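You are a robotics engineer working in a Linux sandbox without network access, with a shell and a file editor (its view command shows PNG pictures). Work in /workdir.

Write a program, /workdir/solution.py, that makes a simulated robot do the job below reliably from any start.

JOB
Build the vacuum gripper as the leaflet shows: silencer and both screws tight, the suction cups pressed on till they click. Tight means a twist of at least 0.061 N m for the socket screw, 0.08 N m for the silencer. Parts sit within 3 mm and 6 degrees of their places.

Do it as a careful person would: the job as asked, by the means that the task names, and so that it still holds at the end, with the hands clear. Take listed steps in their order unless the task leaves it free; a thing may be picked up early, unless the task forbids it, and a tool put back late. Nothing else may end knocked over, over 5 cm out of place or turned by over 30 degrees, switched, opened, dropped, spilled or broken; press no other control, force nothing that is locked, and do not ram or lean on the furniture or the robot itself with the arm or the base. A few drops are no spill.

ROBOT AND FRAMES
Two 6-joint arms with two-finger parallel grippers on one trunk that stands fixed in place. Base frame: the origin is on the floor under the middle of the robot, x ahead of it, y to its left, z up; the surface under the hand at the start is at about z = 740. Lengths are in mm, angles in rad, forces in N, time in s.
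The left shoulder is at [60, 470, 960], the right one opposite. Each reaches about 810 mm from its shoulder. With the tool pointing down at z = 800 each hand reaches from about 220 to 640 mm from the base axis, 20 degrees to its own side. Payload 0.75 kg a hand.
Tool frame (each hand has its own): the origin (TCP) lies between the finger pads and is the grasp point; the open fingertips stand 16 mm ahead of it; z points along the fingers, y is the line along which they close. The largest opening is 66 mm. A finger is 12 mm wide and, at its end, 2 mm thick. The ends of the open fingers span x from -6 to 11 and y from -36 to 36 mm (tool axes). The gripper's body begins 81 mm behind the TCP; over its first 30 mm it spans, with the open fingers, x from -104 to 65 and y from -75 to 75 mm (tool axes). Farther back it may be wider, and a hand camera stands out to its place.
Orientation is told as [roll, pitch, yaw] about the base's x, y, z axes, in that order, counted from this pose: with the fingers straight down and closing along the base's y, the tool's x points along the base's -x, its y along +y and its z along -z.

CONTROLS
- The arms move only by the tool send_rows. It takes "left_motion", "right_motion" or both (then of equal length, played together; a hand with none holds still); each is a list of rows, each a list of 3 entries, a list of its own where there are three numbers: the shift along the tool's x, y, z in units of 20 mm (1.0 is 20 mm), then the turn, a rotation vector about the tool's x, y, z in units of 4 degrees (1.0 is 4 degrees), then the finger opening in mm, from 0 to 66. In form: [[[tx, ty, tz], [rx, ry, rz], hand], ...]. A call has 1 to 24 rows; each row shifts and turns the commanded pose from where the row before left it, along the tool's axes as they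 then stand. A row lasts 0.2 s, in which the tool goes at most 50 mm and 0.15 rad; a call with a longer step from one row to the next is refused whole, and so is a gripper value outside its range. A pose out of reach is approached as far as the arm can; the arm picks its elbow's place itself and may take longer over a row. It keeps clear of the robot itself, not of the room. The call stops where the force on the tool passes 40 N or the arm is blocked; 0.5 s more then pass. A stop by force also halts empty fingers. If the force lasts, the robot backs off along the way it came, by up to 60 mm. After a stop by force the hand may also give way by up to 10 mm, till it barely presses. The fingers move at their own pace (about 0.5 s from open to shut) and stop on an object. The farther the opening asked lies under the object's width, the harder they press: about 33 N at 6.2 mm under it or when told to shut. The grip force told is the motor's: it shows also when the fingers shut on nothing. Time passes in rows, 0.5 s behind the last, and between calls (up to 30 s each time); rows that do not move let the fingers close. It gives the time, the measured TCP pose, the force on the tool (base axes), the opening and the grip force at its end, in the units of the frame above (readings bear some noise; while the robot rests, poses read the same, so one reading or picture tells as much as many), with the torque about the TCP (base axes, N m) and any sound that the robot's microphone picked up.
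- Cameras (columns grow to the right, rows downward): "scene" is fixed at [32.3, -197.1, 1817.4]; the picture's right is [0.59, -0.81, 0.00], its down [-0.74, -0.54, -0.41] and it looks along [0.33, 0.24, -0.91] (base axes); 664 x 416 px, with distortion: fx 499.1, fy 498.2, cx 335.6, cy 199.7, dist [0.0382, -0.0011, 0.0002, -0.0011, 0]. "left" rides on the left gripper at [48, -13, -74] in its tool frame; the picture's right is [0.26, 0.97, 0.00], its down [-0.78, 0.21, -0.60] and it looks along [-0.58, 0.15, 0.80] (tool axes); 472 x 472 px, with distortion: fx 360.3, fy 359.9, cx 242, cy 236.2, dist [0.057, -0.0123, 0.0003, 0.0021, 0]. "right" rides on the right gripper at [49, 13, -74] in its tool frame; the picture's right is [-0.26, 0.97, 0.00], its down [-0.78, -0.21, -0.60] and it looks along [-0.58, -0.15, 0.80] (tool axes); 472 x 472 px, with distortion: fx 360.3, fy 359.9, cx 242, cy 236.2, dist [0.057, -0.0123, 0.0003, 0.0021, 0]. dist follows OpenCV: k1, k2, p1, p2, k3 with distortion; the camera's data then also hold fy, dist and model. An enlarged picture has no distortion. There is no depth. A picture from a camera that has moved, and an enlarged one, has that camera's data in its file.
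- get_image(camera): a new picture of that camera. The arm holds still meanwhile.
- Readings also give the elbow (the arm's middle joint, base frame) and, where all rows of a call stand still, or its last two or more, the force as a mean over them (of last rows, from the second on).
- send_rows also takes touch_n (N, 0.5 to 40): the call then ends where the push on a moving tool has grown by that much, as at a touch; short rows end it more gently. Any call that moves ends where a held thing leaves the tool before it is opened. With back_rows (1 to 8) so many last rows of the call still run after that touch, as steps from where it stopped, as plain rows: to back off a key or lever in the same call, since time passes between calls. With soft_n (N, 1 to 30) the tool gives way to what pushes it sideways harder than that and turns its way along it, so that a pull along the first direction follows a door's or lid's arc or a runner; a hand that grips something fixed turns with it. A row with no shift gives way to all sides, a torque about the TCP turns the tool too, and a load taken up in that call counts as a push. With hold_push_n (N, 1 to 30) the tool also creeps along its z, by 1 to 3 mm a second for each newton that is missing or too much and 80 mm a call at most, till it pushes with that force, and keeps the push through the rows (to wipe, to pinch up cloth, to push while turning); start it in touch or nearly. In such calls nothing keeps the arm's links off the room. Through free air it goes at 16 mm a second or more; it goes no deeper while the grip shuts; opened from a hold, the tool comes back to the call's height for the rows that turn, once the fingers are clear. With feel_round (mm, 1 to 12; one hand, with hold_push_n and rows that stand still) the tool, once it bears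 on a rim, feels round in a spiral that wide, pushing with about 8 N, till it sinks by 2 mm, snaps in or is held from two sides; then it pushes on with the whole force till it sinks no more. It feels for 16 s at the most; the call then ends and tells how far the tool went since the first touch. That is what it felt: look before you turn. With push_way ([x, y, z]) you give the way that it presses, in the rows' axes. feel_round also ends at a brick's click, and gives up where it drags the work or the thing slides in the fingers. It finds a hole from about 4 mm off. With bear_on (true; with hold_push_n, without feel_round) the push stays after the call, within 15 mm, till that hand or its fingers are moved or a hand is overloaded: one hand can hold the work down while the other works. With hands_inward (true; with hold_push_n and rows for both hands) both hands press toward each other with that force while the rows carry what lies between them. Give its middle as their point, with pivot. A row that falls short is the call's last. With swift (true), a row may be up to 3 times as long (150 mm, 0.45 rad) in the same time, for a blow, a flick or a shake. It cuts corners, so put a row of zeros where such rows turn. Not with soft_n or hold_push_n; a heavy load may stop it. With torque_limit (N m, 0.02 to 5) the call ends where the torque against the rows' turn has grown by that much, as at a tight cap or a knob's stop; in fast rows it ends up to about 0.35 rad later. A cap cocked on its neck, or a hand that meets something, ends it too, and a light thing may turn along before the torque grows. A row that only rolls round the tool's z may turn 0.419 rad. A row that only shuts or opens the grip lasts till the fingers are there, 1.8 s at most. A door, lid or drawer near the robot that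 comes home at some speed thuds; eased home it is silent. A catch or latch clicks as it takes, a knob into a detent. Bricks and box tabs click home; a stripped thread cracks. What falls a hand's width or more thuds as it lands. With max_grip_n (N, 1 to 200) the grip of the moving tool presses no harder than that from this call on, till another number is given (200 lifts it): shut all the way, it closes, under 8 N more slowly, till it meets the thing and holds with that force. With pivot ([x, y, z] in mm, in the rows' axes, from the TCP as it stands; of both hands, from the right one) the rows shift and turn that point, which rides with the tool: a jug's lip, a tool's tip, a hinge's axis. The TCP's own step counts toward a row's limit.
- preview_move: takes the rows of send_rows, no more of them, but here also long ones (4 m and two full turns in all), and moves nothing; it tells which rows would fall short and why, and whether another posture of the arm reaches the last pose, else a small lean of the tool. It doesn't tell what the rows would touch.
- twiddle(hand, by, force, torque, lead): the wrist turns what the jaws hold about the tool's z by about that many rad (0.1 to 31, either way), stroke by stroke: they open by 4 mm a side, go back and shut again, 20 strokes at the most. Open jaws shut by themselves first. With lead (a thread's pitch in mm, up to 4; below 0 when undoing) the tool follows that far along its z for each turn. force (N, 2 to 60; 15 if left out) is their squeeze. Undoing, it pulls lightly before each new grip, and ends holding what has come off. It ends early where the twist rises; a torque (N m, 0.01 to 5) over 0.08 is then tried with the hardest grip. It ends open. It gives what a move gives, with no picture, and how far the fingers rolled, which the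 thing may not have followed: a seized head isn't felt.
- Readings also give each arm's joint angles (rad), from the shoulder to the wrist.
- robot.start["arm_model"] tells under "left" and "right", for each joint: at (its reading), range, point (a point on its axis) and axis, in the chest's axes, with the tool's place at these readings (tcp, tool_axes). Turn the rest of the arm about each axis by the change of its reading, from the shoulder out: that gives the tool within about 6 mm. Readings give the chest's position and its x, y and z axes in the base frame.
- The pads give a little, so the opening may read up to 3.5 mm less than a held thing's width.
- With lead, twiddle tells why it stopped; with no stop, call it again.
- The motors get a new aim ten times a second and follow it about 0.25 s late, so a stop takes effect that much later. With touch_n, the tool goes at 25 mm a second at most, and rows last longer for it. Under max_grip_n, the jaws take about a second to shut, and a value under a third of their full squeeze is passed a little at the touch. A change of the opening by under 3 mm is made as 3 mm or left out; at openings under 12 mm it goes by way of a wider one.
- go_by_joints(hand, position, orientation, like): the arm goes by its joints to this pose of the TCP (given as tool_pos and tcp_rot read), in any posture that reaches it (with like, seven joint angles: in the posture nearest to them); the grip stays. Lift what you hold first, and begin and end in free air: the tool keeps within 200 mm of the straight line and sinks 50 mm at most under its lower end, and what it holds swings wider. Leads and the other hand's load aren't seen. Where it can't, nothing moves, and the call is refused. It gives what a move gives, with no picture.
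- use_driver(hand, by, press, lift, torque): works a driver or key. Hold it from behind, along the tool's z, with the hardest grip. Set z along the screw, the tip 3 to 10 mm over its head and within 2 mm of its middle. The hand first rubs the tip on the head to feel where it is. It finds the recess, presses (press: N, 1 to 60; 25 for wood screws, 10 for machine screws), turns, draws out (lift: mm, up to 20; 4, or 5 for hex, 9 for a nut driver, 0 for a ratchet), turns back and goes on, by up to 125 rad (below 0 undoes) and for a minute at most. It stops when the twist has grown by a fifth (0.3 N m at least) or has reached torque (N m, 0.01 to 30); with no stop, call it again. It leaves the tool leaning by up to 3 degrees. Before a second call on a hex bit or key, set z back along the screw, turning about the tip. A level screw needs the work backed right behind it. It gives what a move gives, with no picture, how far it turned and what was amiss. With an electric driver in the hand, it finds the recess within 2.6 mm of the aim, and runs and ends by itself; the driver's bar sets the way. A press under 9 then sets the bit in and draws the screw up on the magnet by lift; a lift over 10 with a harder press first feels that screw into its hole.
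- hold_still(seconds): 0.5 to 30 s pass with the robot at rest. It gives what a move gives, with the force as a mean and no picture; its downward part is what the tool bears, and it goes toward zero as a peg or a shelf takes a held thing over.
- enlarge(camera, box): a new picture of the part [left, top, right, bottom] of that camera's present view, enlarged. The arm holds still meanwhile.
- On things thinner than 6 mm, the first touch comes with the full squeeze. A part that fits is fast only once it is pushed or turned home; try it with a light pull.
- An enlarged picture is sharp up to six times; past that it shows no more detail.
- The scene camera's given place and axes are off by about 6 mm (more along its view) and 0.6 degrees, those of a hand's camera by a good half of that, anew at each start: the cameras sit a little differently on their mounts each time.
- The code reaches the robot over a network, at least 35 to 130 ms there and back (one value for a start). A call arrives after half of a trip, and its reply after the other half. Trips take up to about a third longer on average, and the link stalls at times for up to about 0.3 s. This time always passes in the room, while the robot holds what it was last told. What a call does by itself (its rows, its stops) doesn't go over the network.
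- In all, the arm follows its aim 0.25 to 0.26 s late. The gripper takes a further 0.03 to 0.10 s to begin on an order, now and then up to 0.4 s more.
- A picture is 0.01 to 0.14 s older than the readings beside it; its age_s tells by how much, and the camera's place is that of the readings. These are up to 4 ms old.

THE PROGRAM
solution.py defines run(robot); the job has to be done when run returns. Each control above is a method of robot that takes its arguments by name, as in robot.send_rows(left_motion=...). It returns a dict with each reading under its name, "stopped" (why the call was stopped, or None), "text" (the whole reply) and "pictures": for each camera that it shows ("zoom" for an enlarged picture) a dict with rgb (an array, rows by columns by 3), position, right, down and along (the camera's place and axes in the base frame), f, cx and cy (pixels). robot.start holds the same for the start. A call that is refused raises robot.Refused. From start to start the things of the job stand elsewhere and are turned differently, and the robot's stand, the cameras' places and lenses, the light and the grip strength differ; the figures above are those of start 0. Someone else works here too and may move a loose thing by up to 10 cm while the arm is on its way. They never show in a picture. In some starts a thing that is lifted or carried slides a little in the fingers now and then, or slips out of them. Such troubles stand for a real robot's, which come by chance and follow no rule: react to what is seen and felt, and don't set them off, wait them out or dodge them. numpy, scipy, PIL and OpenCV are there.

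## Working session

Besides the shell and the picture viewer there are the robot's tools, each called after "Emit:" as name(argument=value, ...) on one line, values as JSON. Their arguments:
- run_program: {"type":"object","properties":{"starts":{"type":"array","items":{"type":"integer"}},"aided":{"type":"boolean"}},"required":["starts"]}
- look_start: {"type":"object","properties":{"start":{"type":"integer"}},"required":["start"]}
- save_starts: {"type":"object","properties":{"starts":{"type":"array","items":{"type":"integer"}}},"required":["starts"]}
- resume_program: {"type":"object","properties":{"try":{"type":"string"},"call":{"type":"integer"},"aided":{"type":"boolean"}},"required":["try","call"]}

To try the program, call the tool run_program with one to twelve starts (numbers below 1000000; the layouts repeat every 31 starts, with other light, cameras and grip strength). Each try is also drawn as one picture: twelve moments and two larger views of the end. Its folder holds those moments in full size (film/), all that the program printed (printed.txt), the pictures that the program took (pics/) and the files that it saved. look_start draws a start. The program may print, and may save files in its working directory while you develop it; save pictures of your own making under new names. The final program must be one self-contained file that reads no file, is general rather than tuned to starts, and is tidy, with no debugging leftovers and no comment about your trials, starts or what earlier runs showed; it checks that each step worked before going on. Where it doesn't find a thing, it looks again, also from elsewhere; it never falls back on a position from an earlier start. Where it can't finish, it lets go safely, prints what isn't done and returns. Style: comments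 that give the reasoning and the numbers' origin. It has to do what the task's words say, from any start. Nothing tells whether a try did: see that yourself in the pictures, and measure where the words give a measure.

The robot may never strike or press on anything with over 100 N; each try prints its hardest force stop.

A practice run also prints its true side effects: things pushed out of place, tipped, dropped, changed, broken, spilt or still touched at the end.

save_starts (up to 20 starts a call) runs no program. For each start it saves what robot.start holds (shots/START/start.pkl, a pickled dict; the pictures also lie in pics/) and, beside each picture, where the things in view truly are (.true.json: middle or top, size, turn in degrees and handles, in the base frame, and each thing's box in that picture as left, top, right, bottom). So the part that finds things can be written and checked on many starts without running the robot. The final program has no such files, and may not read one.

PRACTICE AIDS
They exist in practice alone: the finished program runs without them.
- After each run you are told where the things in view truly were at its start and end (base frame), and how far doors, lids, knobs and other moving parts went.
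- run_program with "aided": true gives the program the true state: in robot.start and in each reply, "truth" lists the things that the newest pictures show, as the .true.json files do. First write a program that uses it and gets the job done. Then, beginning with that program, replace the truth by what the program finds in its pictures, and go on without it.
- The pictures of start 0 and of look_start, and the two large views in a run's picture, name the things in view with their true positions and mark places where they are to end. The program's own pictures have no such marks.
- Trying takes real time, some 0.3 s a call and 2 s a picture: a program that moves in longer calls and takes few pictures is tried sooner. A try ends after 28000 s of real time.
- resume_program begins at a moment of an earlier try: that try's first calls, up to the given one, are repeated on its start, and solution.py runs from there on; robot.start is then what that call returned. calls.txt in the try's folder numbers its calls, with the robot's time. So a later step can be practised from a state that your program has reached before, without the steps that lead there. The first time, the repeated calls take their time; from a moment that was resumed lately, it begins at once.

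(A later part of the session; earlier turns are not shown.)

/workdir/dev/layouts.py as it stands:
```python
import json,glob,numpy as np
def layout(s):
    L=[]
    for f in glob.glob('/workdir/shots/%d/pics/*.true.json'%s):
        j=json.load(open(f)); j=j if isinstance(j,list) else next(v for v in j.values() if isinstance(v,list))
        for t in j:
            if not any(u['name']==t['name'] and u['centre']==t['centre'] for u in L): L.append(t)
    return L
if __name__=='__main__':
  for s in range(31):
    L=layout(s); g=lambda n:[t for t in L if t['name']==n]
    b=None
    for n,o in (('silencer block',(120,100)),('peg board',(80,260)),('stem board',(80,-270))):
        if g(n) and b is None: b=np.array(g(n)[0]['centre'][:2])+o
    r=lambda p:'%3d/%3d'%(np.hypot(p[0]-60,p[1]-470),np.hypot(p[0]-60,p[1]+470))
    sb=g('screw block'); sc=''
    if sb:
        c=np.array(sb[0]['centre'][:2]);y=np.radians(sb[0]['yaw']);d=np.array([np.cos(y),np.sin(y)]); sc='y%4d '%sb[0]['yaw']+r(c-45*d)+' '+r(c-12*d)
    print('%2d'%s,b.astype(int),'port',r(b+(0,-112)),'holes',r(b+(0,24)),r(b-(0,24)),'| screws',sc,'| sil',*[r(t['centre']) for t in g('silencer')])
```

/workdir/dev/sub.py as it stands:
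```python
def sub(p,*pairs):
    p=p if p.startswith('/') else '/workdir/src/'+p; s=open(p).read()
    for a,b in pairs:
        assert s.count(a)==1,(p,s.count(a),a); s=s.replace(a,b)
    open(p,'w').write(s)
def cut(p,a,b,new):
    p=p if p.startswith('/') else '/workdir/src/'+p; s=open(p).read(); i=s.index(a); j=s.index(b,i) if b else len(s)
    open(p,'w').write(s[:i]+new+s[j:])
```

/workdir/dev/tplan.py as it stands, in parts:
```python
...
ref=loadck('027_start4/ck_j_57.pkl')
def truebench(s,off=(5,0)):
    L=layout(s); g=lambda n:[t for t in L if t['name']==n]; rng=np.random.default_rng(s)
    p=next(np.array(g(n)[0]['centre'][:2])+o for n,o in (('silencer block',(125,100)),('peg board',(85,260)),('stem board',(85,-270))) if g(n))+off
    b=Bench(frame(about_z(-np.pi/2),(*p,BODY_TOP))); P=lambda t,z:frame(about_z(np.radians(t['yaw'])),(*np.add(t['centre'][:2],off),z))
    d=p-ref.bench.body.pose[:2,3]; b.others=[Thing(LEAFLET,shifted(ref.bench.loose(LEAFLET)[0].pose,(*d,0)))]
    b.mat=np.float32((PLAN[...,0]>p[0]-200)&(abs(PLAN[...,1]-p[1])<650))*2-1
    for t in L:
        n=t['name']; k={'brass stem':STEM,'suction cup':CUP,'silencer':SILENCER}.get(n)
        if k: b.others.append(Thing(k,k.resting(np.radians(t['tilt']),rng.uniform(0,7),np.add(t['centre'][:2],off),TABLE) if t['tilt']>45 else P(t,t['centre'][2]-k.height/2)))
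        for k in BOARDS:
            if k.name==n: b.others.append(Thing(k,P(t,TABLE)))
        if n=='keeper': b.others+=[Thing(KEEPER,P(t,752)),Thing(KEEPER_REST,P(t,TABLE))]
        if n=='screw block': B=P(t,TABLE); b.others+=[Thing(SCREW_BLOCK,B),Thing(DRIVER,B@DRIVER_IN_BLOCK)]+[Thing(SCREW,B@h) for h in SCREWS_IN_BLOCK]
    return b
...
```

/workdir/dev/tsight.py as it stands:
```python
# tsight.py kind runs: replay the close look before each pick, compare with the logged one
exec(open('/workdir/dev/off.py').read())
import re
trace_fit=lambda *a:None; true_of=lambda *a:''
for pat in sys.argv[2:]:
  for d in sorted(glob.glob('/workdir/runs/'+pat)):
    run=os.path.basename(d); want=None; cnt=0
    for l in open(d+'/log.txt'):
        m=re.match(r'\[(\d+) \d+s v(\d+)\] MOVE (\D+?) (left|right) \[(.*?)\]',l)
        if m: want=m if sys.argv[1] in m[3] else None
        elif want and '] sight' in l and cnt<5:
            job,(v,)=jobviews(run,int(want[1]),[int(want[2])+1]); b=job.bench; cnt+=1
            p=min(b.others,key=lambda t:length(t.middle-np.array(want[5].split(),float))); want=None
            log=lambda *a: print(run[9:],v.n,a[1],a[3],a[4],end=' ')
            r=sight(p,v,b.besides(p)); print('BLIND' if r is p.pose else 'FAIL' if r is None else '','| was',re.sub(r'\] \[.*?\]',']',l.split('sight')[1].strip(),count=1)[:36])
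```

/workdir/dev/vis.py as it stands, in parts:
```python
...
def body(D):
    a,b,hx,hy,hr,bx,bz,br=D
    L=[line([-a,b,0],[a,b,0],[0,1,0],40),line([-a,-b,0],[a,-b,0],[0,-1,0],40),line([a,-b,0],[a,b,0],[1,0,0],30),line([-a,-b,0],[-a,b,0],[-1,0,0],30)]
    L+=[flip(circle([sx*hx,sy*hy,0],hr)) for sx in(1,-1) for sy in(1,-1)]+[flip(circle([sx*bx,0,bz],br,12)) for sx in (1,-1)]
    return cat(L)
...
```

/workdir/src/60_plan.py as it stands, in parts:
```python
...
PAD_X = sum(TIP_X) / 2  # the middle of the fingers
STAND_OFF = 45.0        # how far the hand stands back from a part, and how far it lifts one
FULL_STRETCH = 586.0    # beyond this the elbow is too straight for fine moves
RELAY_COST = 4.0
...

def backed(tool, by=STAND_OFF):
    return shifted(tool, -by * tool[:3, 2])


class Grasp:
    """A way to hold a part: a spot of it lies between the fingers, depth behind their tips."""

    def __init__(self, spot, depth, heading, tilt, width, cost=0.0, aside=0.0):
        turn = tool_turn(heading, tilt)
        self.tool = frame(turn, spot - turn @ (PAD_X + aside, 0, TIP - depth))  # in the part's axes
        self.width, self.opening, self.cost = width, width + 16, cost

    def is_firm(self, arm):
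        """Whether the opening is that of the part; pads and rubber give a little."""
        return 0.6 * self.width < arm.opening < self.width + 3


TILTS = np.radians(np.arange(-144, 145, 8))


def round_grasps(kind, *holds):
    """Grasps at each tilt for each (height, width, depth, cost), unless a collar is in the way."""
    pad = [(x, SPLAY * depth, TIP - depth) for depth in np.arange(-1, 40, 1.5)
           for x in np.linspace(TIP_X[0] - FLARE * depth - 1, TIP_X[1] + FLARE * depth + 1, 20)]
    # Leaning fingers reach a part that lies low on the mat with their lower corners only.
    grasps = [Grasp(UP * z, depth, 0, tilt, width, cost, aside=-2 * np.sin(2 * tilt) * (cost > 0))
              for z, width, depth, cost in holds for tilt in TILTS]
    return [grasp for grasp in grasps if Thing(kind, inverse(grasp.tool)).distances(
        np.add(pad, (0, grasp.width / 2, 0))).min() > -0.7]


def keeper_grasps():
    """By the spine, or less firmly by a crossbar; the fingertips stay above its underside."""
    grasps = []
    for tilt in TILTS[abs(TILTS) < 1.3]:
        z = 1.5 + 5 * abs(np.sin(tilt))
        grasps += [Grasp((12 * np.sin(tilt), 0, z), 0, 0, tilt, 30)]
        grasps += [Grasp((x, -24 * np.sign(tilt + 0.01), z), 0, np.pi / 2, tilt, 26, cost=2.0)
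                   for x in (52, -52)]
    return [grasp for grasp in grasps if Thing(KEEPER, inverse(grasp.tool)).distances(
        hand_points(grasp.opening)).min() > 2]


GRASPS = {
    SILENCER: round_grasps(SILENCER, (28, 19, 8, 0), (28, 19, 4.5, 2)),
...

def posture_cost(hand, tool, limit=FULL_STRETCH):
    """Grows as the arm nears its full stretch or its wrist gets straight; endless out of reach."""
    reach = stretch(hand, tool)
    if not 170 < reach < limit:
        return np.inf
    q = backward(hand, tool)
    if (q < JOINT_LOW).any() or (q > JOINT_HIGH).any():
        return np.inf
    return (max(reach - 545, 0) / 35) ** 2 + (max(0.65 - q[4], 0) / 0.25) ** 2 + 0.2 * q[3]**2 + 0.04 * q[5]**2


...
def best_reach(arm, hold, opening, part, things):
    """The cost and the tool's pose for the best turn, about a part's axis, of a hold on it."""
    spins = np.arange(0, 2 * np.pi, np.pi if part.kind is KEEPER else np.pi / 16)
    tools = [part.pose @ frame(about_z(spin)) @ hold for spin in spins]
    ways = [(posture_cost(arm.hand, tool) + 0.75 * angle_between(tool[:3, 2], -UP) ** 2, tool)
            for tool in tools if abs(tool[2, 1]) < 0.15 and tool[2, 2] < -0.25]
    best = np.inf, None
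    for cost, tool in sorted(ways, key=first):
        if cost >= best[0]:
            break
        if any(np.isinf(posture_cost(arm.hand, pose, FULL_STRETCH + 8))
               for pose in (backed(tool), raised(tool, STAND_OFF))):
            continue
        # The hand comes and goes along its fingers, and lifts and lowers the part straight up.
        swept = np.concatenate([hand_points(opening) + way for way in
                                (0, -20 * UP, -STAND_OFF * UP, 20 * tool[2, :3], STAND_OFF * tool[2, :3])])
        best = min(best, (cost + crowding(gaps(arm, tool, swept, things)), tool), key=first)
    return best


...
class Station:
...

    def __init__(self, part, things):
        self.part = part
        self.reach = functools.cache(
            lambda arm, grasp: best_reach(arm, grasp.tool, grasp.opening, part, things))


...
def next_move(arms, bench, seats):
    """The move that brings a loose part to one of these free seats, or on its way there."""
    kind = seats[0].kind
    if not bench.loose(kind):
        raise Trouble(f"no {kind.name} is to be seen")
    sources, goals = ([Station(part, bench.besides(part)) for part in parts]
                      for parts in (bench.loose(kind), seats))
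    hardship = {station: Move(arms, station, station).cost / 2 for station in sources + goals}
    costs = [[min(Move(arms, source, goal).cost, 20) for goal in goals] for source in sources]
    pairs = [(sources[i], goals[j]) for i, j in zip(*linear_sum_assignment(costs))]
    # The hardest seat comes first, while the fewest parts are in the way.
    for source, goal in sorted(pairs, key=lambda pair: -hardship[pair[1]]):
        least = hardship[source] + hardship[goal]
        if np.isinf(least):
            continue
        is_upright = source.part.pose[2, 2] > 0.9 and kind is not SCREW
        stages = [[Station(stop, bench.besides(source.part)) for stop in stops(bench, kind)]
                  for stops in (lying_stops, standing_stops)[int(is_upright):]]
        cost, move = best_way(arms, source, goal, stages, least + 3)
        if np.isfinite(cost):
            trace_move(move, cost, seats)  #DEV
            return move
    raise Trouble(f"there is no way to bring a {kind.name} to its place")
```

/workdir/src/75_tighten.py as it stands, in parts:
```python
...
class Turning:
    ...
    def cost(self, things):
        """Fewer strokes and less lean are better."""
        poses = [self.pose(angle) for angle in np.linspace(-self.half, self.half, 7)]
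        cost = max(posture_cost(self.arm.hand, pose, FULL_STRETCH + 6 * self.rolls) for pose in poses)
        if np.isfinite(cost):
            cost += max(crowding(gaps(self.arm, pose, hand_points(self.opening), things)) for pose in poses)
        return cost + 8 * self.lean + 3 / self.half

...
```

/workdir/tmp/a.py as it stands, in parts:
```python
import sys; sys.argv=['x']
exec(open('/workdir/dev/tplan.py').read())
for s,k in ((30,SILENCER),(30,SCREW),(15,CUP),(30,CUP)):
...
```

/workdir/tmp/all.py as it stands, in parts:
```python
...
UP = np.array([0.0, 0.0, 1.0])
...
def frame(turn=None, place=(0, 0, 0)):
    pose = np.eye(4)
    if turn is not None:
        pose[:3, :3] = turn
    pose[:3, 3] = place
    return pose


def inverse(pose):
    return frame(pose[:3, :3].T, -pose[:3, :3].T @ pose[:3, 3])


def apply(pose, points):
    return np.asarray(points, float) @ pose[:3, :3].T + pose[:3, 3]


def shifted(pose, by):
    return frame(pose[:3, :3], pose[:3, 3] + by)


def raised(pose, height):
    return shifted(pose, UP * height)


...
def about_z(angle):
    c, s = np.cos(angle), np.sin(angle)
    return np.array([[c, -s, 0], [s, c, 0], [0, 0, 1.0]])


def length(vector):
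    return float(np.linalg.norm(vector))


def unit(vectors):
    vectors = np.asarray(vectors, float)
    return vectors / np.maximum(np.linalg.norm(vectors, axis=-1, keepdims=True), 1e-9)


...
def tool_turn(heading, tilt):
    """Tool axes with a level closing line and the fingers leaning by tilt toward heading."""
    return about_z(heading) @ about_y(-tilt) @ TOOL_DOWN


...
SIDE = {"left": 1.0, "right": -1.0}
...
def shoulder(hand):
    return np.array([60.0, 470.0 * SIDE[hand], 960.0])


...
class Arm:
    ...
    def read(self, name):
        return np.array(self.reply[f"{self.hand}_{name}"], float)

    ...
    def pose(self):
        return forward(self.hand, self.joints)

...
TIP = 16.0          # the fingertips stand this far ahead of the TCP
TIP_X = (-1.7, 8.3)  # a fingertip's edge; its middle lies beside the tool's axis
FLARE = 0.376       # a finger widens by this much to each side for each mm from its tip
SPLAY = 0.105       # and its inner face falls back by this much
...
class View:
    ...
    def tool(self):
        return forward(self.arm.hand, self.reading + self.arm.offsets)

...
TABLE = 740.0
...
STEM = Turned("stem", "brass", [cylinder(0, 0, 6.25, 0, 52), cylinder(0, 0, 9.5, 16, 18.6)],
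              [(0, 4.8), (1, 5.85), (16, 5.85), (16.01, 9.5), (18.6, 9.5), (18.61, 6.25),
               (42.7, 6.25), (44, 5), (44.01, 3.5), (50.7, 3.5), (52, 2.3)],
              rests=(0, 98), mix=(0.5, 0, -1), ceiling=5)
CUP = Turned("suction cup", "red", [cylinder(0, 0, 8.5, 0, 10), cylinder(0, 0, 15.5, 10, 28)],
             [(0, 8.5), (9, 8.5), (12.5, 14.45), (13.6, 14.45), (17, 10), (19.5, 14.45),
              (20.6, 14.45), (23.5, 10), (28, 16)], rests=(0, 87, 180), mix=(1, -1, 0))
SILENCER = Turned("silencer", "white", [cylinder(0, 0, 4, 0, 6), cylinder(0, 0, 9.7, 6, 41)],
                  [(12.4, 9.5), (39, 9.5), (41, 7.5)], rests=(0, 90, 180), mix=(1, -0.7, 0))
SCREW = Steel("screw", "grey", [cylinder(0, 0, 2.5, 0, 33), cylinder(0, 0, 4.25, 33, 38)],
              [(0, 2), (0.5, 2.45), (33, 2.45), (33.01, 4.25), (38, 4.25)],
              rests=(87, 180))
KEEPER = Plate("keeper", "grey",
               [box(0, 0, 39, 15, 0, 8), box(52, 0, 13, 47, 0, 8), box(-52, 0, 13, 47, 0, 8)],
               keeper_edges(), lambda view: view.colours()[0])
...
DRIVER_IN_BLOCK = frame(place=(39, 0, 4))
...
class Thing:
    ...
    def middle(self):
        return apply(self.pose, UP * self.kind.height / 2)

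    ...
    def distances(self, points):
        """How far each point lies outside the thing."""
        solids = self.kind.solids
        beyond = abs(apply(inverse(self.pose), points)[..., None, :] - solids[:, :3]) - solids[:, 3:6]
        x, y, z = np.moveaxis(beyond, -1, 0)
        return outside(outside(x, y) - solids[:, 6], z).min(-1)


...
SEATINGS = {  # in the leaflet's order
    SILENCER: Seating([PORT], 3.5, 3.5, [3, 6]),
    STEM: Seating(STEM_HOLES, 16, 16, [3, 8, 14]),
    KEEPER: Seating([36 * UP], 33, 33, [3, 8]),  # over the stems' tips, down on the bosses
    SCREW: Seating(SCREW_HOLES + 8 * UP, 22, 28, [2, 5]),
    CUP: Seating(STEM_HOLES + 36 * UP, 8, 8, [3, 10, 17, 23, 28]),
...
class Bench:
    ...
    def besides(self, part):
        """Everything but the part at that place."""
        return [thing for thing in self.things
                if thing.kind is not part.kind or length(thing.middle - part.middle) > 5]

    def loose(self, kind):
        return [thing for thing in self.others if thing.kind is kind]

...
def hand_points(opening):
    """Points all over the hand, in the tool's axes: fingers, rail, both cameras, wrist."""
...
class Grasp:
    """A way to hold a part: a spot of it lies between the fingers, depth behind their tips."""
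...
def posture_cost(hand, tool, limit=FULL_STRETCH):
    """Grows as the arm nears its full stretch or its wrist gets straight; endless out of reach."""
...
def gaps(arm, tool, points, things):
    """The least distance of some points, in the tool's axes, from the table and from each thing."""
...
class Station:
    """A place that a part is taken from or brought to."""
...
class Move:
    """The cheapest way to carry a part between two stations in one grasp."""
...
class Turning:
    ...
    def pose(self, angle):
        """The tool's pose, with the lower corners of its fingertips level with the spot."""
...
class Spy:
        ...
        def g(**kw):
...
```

```bash
cd /workdir && sleep 120; cat tmp/h1.txt; echo; cat tmp/h2.txt
```

```text
 0 siR0 TR.00/2.6 stL1 stR1 stL1 stL2 keL4 scR2 scR2 TR.00/2.6 TR.00/2.6 suR0 suR0 suR0 !!none suc 44s
 1 siL0 TL.06/3.7 stL3 stL0 stL0 stL0 keL2 scR6 scL6 TL.00/2.6 TL.00/2.6 suR2 suL1 suL1 suR1 36s
 2 siR0 TR.00/2.6 stL1 stL1 stR4 stR3 keL6 !!none scr TR.00/2.6 TR.00/2.8 suR1 suR0 suR0 suR0 33s
 3 siR0 TR.00/2.6 stR1 stR0 stL1 !!none ste keR5 scR2 scR2 TR.00/2.6 TR.00/2.6 suR0 suR1 suR0 suR2 43s
 4 siR0 TR.06/3.6 stL2 stR1 stR1 stR1 keL6 !!none scr TR.32/8.7 TR.52/10.6 suR1 suR1 suR1 !!NOWAY suc 19s
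 5 siR0 TL.06/3.7 stL4> stL1 stL5 stL0 stL0 keL2 !!none scr TL.00/2.6 TL.00/2.6 suL1 suL0 suL0 suR2 44s
 6 siR0 TR.00/2.6 stL1 stL1 stR0 stR1 keL3 scR2 scR2 TR.00/2.9 TR.00/2.6 suR1 suR1 suR0 suR0 52s
 7 siL0 TR.04/3.3 stL1 stL0 stR1 stL0 keL2 scR4 scR5 TL.00/2.6 TL.00/2.6 suR1 suR4> suL4 suR1 suR2 48s
 8 siR1 TR.00/2.6 stL1 stL1 stL0 stL1 keL3 !!none scr TR.00/2.9 TL.00/2.9 suL0 suR1 suR0 suR1 35s
 9 siR9 TR.02/3.1 stL2 stL1 stL1 stL2 keL4 scR4 scR3 TL.30/8.4 TR.30/8.4 suL1 suR1 suL0 suR1 40s
10 !!NOWAY sil TR.00/2.6 stL1 stL1 stR1 !!none ste keL5 scR2 scR2 TR.00/2.6 TR.00/2.6 suR1 suR0 suR0 suR0 46s
11 siR0 TR.00/2.6 stL1 stL1 stL2 !!none ste keL4 !!none scr TR.00/2.6 TR.00/2.6 suR2 suR0 suR0 suR0 33s
12 siR0 TR.02/3.1 stL1 stR1 stL1 !!NOWAY ste keL4 scR4 scR3 TL.30/8.4 TR.30/8.4 suR9 suL1 suL0 suR1 36s
13 siR0 TR.02/3.1 stR1 stL1 stL1 stR1 keL4 scR4 scR3 TL.30/8.4 TR.30/8.4 suR1 suR2 suR1 suR1 31s
14 siR1 TR.00/2.6 stL2 stL1 stR2 stR1 keL6 !!none scr TR.00/2.9 TR.06/4.2 suR0 suR0 suR0 !!NOWAY suc 27s
15 !!none sil TR.42/8.9 stL3 stL1 stL1 stL1 keL4 !!none scr TL.52/10.6 TL.32/8.7 suR2 suR1 suL1 suR4 20s

16 siR1 TR.00/2.6 stR1 stL3 stR0 stR0 keL6 !!none scr TR.00/2.9 TR.06/4.2 suR1 suL1 suR0 suR0 26s
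17 !!NOWAY sil TR.00/2.6 stL1 stL2 stL1 stL0 keL3 !!none scr TR.06/4.3 TL.06/4.3 suL1 suR1 suR0 suR1 22s
18 siR0 TR.00/2.6 stL1 stR0 stR1 stR1 keR5 !!none scr TR.00/2.6 TR.00/2.6 suR0 suR1 suR0 suR0 29s
19 siR0 TR.00/3.0 stL1 stL1 stL0 stL0 keL3 !!none scr TL.06/4.2 TL.00/2.8 suR1 suL1 suL1 !!NOWAY suc 31s
20 siR0 TR.00/2.6 stL1 stR1 stL1 stR0 keL5 scR2 scR2 TR.00/2.6 TR.00/2.6 suR1 suR0 suR0 suR0 42s
21 siR1 TR.00/2.6 stL1 stL1 stL6> stR1 stL6 keL4 !!none scr TR.00/2.8 TR.06/4.2 suR1 suL0 suR0 suR0 45s
22 siR0 TR.00/2.6 stL6 stL2 stR5 stL10 keL7 !!none scr TR.00/2.9 TR.06/4.2 suR9 suR0 suR0 suR0 27s
23 siR0 TR.00/2.6 stL0 stR1 stL1 stL0 keL3 scR2 scR3 TR.00/2.9 TL.00/2.9 suR0 suR2 suR0 suR1 45s
24 siR0 TR.00/2.6 stR6 stL3 stL7> stR1 stR0 !!NOWAY kee !!none scr TR.04/3.4 TR.06/4.8 suR1 suR1 suR1 suR0 38s
25 siR1 TR.00/2.6 stR1 stL1 stR0 stR0 keL4 !!none scr TR.00/2.8 TR.06/4.2 suL1 suR0 suR0 suR0 28s
26 siR0 TR.00/2.6 stR1 stR0 stR0 stR3 keL9> keR6 !!none scr TR.00/2.6 TR.00/2.6 suR0 suR0 suR0 suR0 44s
27 siR2 TR.00/2.6 stR1 stL3 stR0 stL7> stR7 !!NOWAY kee !!none scr TR.04/3.4 TR.06/4.8 suR1 suR1 suR1 suR0 29s
28 !!NOWAY sil TR.20/7.0 stL2 stL1 stL1 stL1 keL3 !!none scr TL.32/8.3 TL.06/4.3 suR1 suR1 suL1 suR2 24s
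29 siR0 TR.00/2.6 stL1 stL1 stR0 !!none ste keL5 !!none scr TR.00/2.6 TR.00/2.6 suR0 suR0 suL1 suR0 27s
30 siR4 TL.50/9.7 stL3 stL1 stL1 stL0 keL3 scR10> scL10 scR10> scL10 TL.04/3.4 TL.06/4.8 suR3 suL1 suL0 !!NOWAY suc 39s
```

```bash
cd /workdir && python3 - <<'E'
exec(open('/workdir/dev/sub.py').read())
sub('/workdir/dev/tplan.py',("        if n=='screw block': B=P(t,TABLE); b.others","        if n=='screw block' or n=='hex driver' and not g('screw block'): B=P(t,TABLE) if n=='screw block' else P(t,744)@inverse(DRIVER_IN_BLOCK); b.others"))
E
cat > tmp/t5.py <<'E'
import sys; __name__='x'; exec(open('/workdir/dev/tplan.py').read())
for s,k in ((4,CUP),(10,SILENCER),(12,STEM),(14,CUP),(17,SILENCER),(19,CUP),(24,KEEPER),(27,KEEPER),(28,SILENCER),(30,CUP),(9,SILENCER),(22,CUP),(12,CUP)):
    b=truebench(s)
    for p in b.loose(k):
        st=Station(p,b.besides(p)); c=Move(ref.arms,st,st).cost/2
        if c>5:
            free=Station(p,[]); out=[]
            for t in b.besides(p):
                if t.distances(p.middle)<150:
                    o=Station(p,[u for u in b.besides(p) if u is not t]); c2=Move(ref.arms,o,o).cost/2
                    if c2<c-1: out.append((t.kind.name,round(float(t.distances(p.middle))),round(float(c2),1)))
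            print(s,k.name,p.middle.round(),'in body',apply(inverse(b.body.pose),p.middle)[:2].round(),'r',[int(length((p.middle-shoulder(h))[:2])) for h in SIDE],'cost %.1f free %.1f'%(c,Move(ref.arms,free,free).cost/2),out)
E
python3 tmp/t5.py
```

```text
4 suction cup [657. -89. 754.] in body [ 39. 107.] r [817, 708] cost inf free 2.1 [('body', 59, 2.1)]
10 silencer [ 432. -188.  761.] in body [88. 32.] r [755, 466] cost inf free 0.0 [('body', 20, 0.0)]
12 stem [641.  -3. 766.] in body [  3. 141.] r [749, 745] cost inf free 6.1 [('body', 89, 6.3)]
14 suction cup [608. -75. 754.] in body [-25. 108.] r [772, 675] cost inf free 1.1 [('body', 60, 1.2)]
17 silencer [523.  58. 761.] in body [-58.  73.] r [619, 702] cost inf free 0.1 [('body', 25, 0.1), ('keeper', 107, 6.5)]
19 suction cup [520. -16. 754.] in body [66. 70.] r [669, 646] cost inf free 0.7 [('body', 27, 0.7)]
28 silencer [593.  52. 761.] in body [-2. 93.] r [677, 746] cost inf free 0.8 [('body', 43, 0.8)]
30 suction cup [645.  66. 754.] in body [84. 95.] r [710, 793] cost inf free 2.2 [('body', 49, 2.2)]
9 silencer [643. -18. 761.] in body [ 18. 143.] r [760, 737] cost 7.1 free 3.9 [('body', 92, 3.9)]
22 suction cup [642. -66. 754.] in body [-34. 142.] r [791, 708] cost 5.3 free 2.1 [('body', 92, 2.1)]
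```

```bash
cd /workdir && cat > tmp/t6.py <<'E'
import sys; __name__='x'; exec(open('/workdir/dev/tplan.py').read())
C=[(4,CUP,(657,-89)),(10,SILENCER,(432,-188)),(12,STEM,(641,-3)),(14,CUP,(608,-75)),(17,SILENCER,(523,58)),(19,CUP,(520,-16)),(28,SILENCER,(593,52)),(30,CUP,(645,66))]
for s,k,xy in C[int(sys.argv[1])::2]:
    b=truebench(s); p=min(b.loose(k),key=lambda p:length(p.middle[:2]-xy)); things=[t for t in b.besides(p) if t.kind not in SEATINGS or list(SEATINGS).index(t.kind)>list(SEATINGS).index(k)]
    w={CUP:30,SILENCER:19,STEM:12.5}[k]; z0,z1={CUP:(19,23),SILENCER:(28,37),STEM:(38,40)}[k]; print(s,k.name,end=': ')
    for name,z,marg,lim,rolls in (('now',z0,16,586,[0]),('narrow',z0,7,586,[0]),('high',z1,7,586,[0]),('far',z1,7,598,[0]),('roll',z1,7,586,[-.3,.3])):
        best=(-99,)
        for arm in ref.arms:
          for tilt in np.radians(np.arange(-72,73,4)):
            for spin in np.arange(0,2*np.pi,np.pi/32):
              for r in rolls:
                g=Grasp(UP*z,4,spin,tilt,w); tool=p.pose@g.tool@frame(about_z(r))
                if np.isfinite(posture_cost(arm.hand,tool,lim)):
                    P=hand_points(w+marg); c=gaps(arm,tool,P,things).min()
                    if c>best[0]: best=(c,arm.hand[0],np.degrees(tilt),P[b.body.distances(apply(tool,P)).argmin()].round())
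        print(name,'%.0f %s%.0f %s |'%best,end=' ')
    print(flush=True)
E
export OMP_NUM_THREADS=1 OPENBLAS_NUM_THREADS=1; python3 tmp/t6.py 0 > tmp/h1.txt & python3 tmp/t6.py 1; wait; cat tmp/h1.txt; python3 -c "
import pickle;d=pickle.load(open('/workdir/shots/0/start.pkl','rb'));print([j['range'] for j in d['arm_model']['right']['joints']])"
```

```text
10 silencer: now 1 r60 [ -3. -18.  12.] | narrow 4 r60 [-2. 14. 16.] | high 4 r72 [-2. 14. 16.] | far 4 r72 [-2. 14. 16.] | roll 4 r-44 [ -6. -20.  -6.] | 
14 suction cup: now -0 r-32 [-14. -41. -42.] | narrow 3 r40 [ 23.  40. -53.] | high 4 r-32 [-14. -37. -42.] | far 5 r-32 [-16. -40. -53.] | roll 8 r-28 [-28. -26. -53.] | 
19 suction cup: now 1 r60 [-7. 25.  1.] | narrow 1 r60 [-7. 20.  1.] | high 2 r64 [-7. 20.  1.] | far 2 r64 [-7. 20.  1.] | roll 5 r-48 [ 14. -20.   1.] | 
30 suction cup: now -11 l-44 [-28. -30. -53.] | narrow -11 l-44 [-28. -26. -53.] | high -11 l-40 [-28. -26. -53.] | far -6 l36 [ 34. -26. -53.] | roll -9 l-36 [-28. -26. -53.] | 
4 suction cup: now -6 r56 [ 10.  45. -53.] | narrow -3 r-44 [-14. -37. -42.] | high -2 r60 [  9.  37. -42.] | far -2 r60 [  9.  37. -42.] | roll -0 r48 [ -3.  40. -53.] | 
12 stem: now 6 r60 [ 47.  21. -91.] | narrow 6 r60 [ 47.  21. -91.] | high 6 r60 [ 47.  21. -91.] | far 6 r60 [ 47.  21. -91.] | roll 3 r52 [ 18.  75. -78.] | 
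17 silencer: now 0 l48 [ -5. -23.   1.] | narrow 4 l48 [ -6. -20.  -6.] | high 5 l52 [ -6. -20.  -6.] | far 5 l52 [ -6. -20.  -6.] | roll 6 l-44 [-5. 18.  1.] | 
28 silencer: now -1 l-36 [-12.  33. -32.] | narrow 2 l-40 [-14.  31. -42.] | high 6 l-40 [-14.  31. -42.] | far 7 l-36 [-12.  28. -32.] | roll 8 l-36 [-10.  26. -23.] | Traceback (most recent call last):
  File "<string>", line 2, in <module>
    import pickle;d=pickle.load(open('/workdir/shots/0/start.pkl','rb'));print([j['range'] for j in d['arm_model']['right']['joints']])
                                                                                                    ~~~~~~~~~~~~~~~~~~~~~~~^^^^^^^^^^
KeyError: 'joints'
```

```bash
cd /workdir
python3 - <<'E'
exec(open('/workdir/dev/sub.py').read())
cut('60_plan.py','def backed(','def keeper_grasps','''def backed(tool, by=STAND_OFF):
    """The hand comes and goes halfway between along its fingers and straight down."""
    return shifted(tool, by * unit(UP - tool[:3, 2]))


class Grasp:
    """A way to hold a part: a spot of it lies between the fingers, depth behind their tips.

    The open fingers leave room in all. A grasp that is not sturdy only serves to shift the part.
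    """

    def __init__(self, spot, heading, tilt, width, depth=0.0, aside=0.0, room=16, cost=0.0, sturdy=True):
        turn = tool_turn(heading, tilt)
        pad = (PAD_X + aside * np.sin(2 * tilt), 0, TIP - depth)
        self.tool = frame(turn, spot - turn @ pad)  # in the part's axes
        self.width, self.opening, self.cost, self.sturdy = width, width + room, cost, sturdy

    def is_firm(self, arm):
        """Whether the opening is that of the part; pads and rubber give a little."""
        return 0.6 * self.width < arm.opening < self.width + 3


TILTS = np.radians(np.arange(-144, 145, 8))


def round_grasps(kind, height, width, **options):
    """Grasps of a round part at each tilt at which no collar of it is in the way."""
    pad = [(x, width / 2 + SPLAY * depth, TIP - depth) for depth in np.arange(-1, 40, 1.5)
           for x in np.linspace(TIP_X[0] - FLARE * depth - 1, TIP_X[1] + FLARE * depth + 1, 20)]
    grasps = [Grasp(UP * height, 0, tilt, width, **options) for tilt in TILTS]
    return [grasp for grasp in grasps if Thing(kind, inverse(grasp.tool)).distances(pad).min() > -0.7]


''')
sub('60_plan.py',('Grasp((12 * np.sin(tilt), 0, z), 0, 0, tilt, 30)','Grasp((12 * np.sin(tilt), 0, z), 0, tilt, 30)'),('z), 0, np.pi / 2, tilt, 26','z), np.pi / 2, tilt, 26'),
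('FULL_STRETCH = 586.0','FULL_STRETCH = 593.0'),('FULL_STRETCH + 8','FULL_STRETCH + 4'),
('''    return (max(reach - 545, 0) / 35) ** 2 + (max(0.65 - q[4], 0) / 0.25) ** 2 + 0.2 * q[3]**2 + 0.04 * q[5]**2''',
'''    strains = np.maximum([(reach - 545) / 35, (reach - 583) / 6, (0.65 - q[4]) / 0.25], 0)
    return strains @ strains + 0.2 * q[3]**2 + 0.04 * q[5]**2'''),
('''        # The hand comes and goes along its fingers, and lifts and lowers the part straight up.
        swept = np.concatenate([hand_points(opening) + way for way in
                                (0, -20 * UP, -STAND_OFF * UP, 20 * tool[2, :3], STAND_OFF * tool[2, :3])])
''','''        steps = [share * (inverse(tool) @ end)[:3, 3] for end in ends for share in (0.4, 1)]
        swept = np.concatenate([hand_points(opening) + step for step in [0] + steps])
'''),
('''        if any(np.isinf(posture_cost(arm.hand, pose, FULL_STRETCH + 4))
               for pose in (backed(tool), raised(tool, STAND_OFF))):
''','''        ends = backed(tool), raised(tool, STAND_OFF)
        if any(np.isinf(posture_cost(arm.hand, end, FULL_STRETCH + 4)) for end in ends):
'''),
('''    def __init__(self, part, things):
        self.part = part
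        self.reach = functools.cache(
            lambda arm, grasp: best_reach(arm, grasp.tool, grasp.opening, part, things))
''','''    def __init__(self, part, things, is_seat=False):
        @functools.cache
        def reach(arm, grasp):
            if is_seat and not grasp.sturdy:
                return np.inf, None
            return best_reach(arm, grasp.tool, grasp.opening, part, things)

        self.part, self.reach = part, reach
'''),
('''([Station(part, bench.besides(part)) for part in parts]''','''([Station(part, bench.besides(part), parts is seats) for part in parts]'''))
cut('60_plan.py','GRASPS = {','def posture_cost','''# Leaning fingers reach a part that lies low on the mat with their lower corners only.
LOW = dict(depth=4, aside=-2)
# A part that stands close behind the body is taken by its very top, with barely open fingers.
CRAMPED = dict(depth=2.5, aside=2.5, room=7, cost=4, sturdy=False)
GRASPS = {
    SILENCER: (round_grasps(SILENCER, 28, 19, depth=8) + round_grasps(SILENCER, 28, 19, cost=2, **LOW)
               + round_grasps(SILENCER, 35, 19, **CRAMPED)),
    STEM: (round_grasps(STEM, 31, 12.5, depth=8) + round_grasps(STEM, 31, 12.5, cost=2, **LOW)
           + round_grasps(STEM, 38, 12.5, cost=4, **LOW) + round_grasps(STEM, 7, 11.7, cost=5, **LOW)
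           + round_grasps(STEM, 39, 12.5, **CRAMPED)),
    KEEPER: keeper_grasps(),
    SCREW: (round_grasps(SCREW, 35.5, 8.5, depth=4.5)
            + round_grasps(SCREW, 35.5, 8.5, depth=1.7, aside=-2, cost=5)),
    CUP: (round_grasps(CUP, 17, 30, depth=9) + round_grasps(CUP, 19, 30, cost=4, **LOW)
          + round_grasps(CUP, 27, 31, **CRAMPED)),
}


''')
sub('75_tighten.py',('posture_cost(self.arm.hand, pose, FULL_STRETCH + 6 * self.rolls)','posture_cost(self.arm.hand, pose)'))
E
export OMP_NUM_THREADS=1 OPENBLAS_NUM_THREADS=1; timeout 500 python3 dev/tplan.py 4 10 12 14 17 > tmp/h1.txt & timeout 500 python3 dev/tplan.py 19 24 27 28 30; wait; cat tmp/h1.txt
```

```text
19 siR0 TR.00/3.0 stL1 stL1 stL0 stL0 keL3 scR3 scR4 TL.06/4.2 TL.00/2.8 suR1 suL1 suL1 !!NOWAY suc 52s
24 siR0 TR.00/2.6 stL7> stR6 stL3 stR1 stR0 !!NOWAY kee !!none scr TR.04/3.4 TR.06/6.2 suR1 suR1 suR1 suR0 47s
27 siR2 TR.00/2.6 stR1 stL3 stR0 stL7> stR7 !!NOWAY kee !!none scr TR.04/3.4 TR.06/6.2 suR1 suR1 suR1 suR0 30s
28 siL6> siR0 TR.20/7.0 stL2 stL1 stL1 stL1 keL3 scR4 scR5 TL.32/8.3 TL.06/4.3 suR1 suR1 suL1 suR2 38s
30 siR4 TL.50/9.7 stL3 stL1 stL1 stL0 keL3 scR10> scL10 scR10> scL10 TL.04/3.4 TL.06/6.2 suR3 suL1 suL0 !!NOWAY suc 40s
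 4 siR0 TR.06/3.6 stL2 stR1 stR1 stR1 keL6 scR4 scR3 TR.54/10.7 TR.34/8.7 suR1 suR12> suR3 suR1 suR1 38s
10 siR6> siR0 TR.00/2.6 stL1 stL1 stR1 !!none ste keL5 scR2 scR2 TR.00/2.6 TR.00/2.6 suR1 suR0 suR0 suR0 57s
12 siR0 TR.02/3.1 stL1 stR1 stL1 !!NOWAY ste keL4 scR4 scR3 TL.32/8.4 TR.32/8.4 suR9 suL1 suL0 suR1 35s
14 siR1 TR.00/2.6 stL2 stL1 stR2 stR1 keL6 !!none scr TR.00/2.9 TR.06/4.2 suR8> suR1 suR0 suR0 suR0 41s
17 siL7> siR0 TR.00/2.6 stL1 stL2 stL1 stL0 keL3 scR3 scR3 TR.06/4.3 TL.06/4.3 suL1 suR1 suR0 suR1 38s
```

```bash
cd /workdir && ls && wc -l src/*.py
```

```text
dev
pics
runs
shots
solution.py
src
start0
tmp
  171 src/10_base.py
  228 src/20_arm.py
  224 src/30_vision.py
  112 src/35_body.py
  211 src/40_parts.py
  251 src/45_bench.py
  100 src/50_survey.py
  254 src/60_plan.py
  288 src/70_handle.py
  131 src/75_tighten.py
   92 src/80_job.py
 2062 total
```

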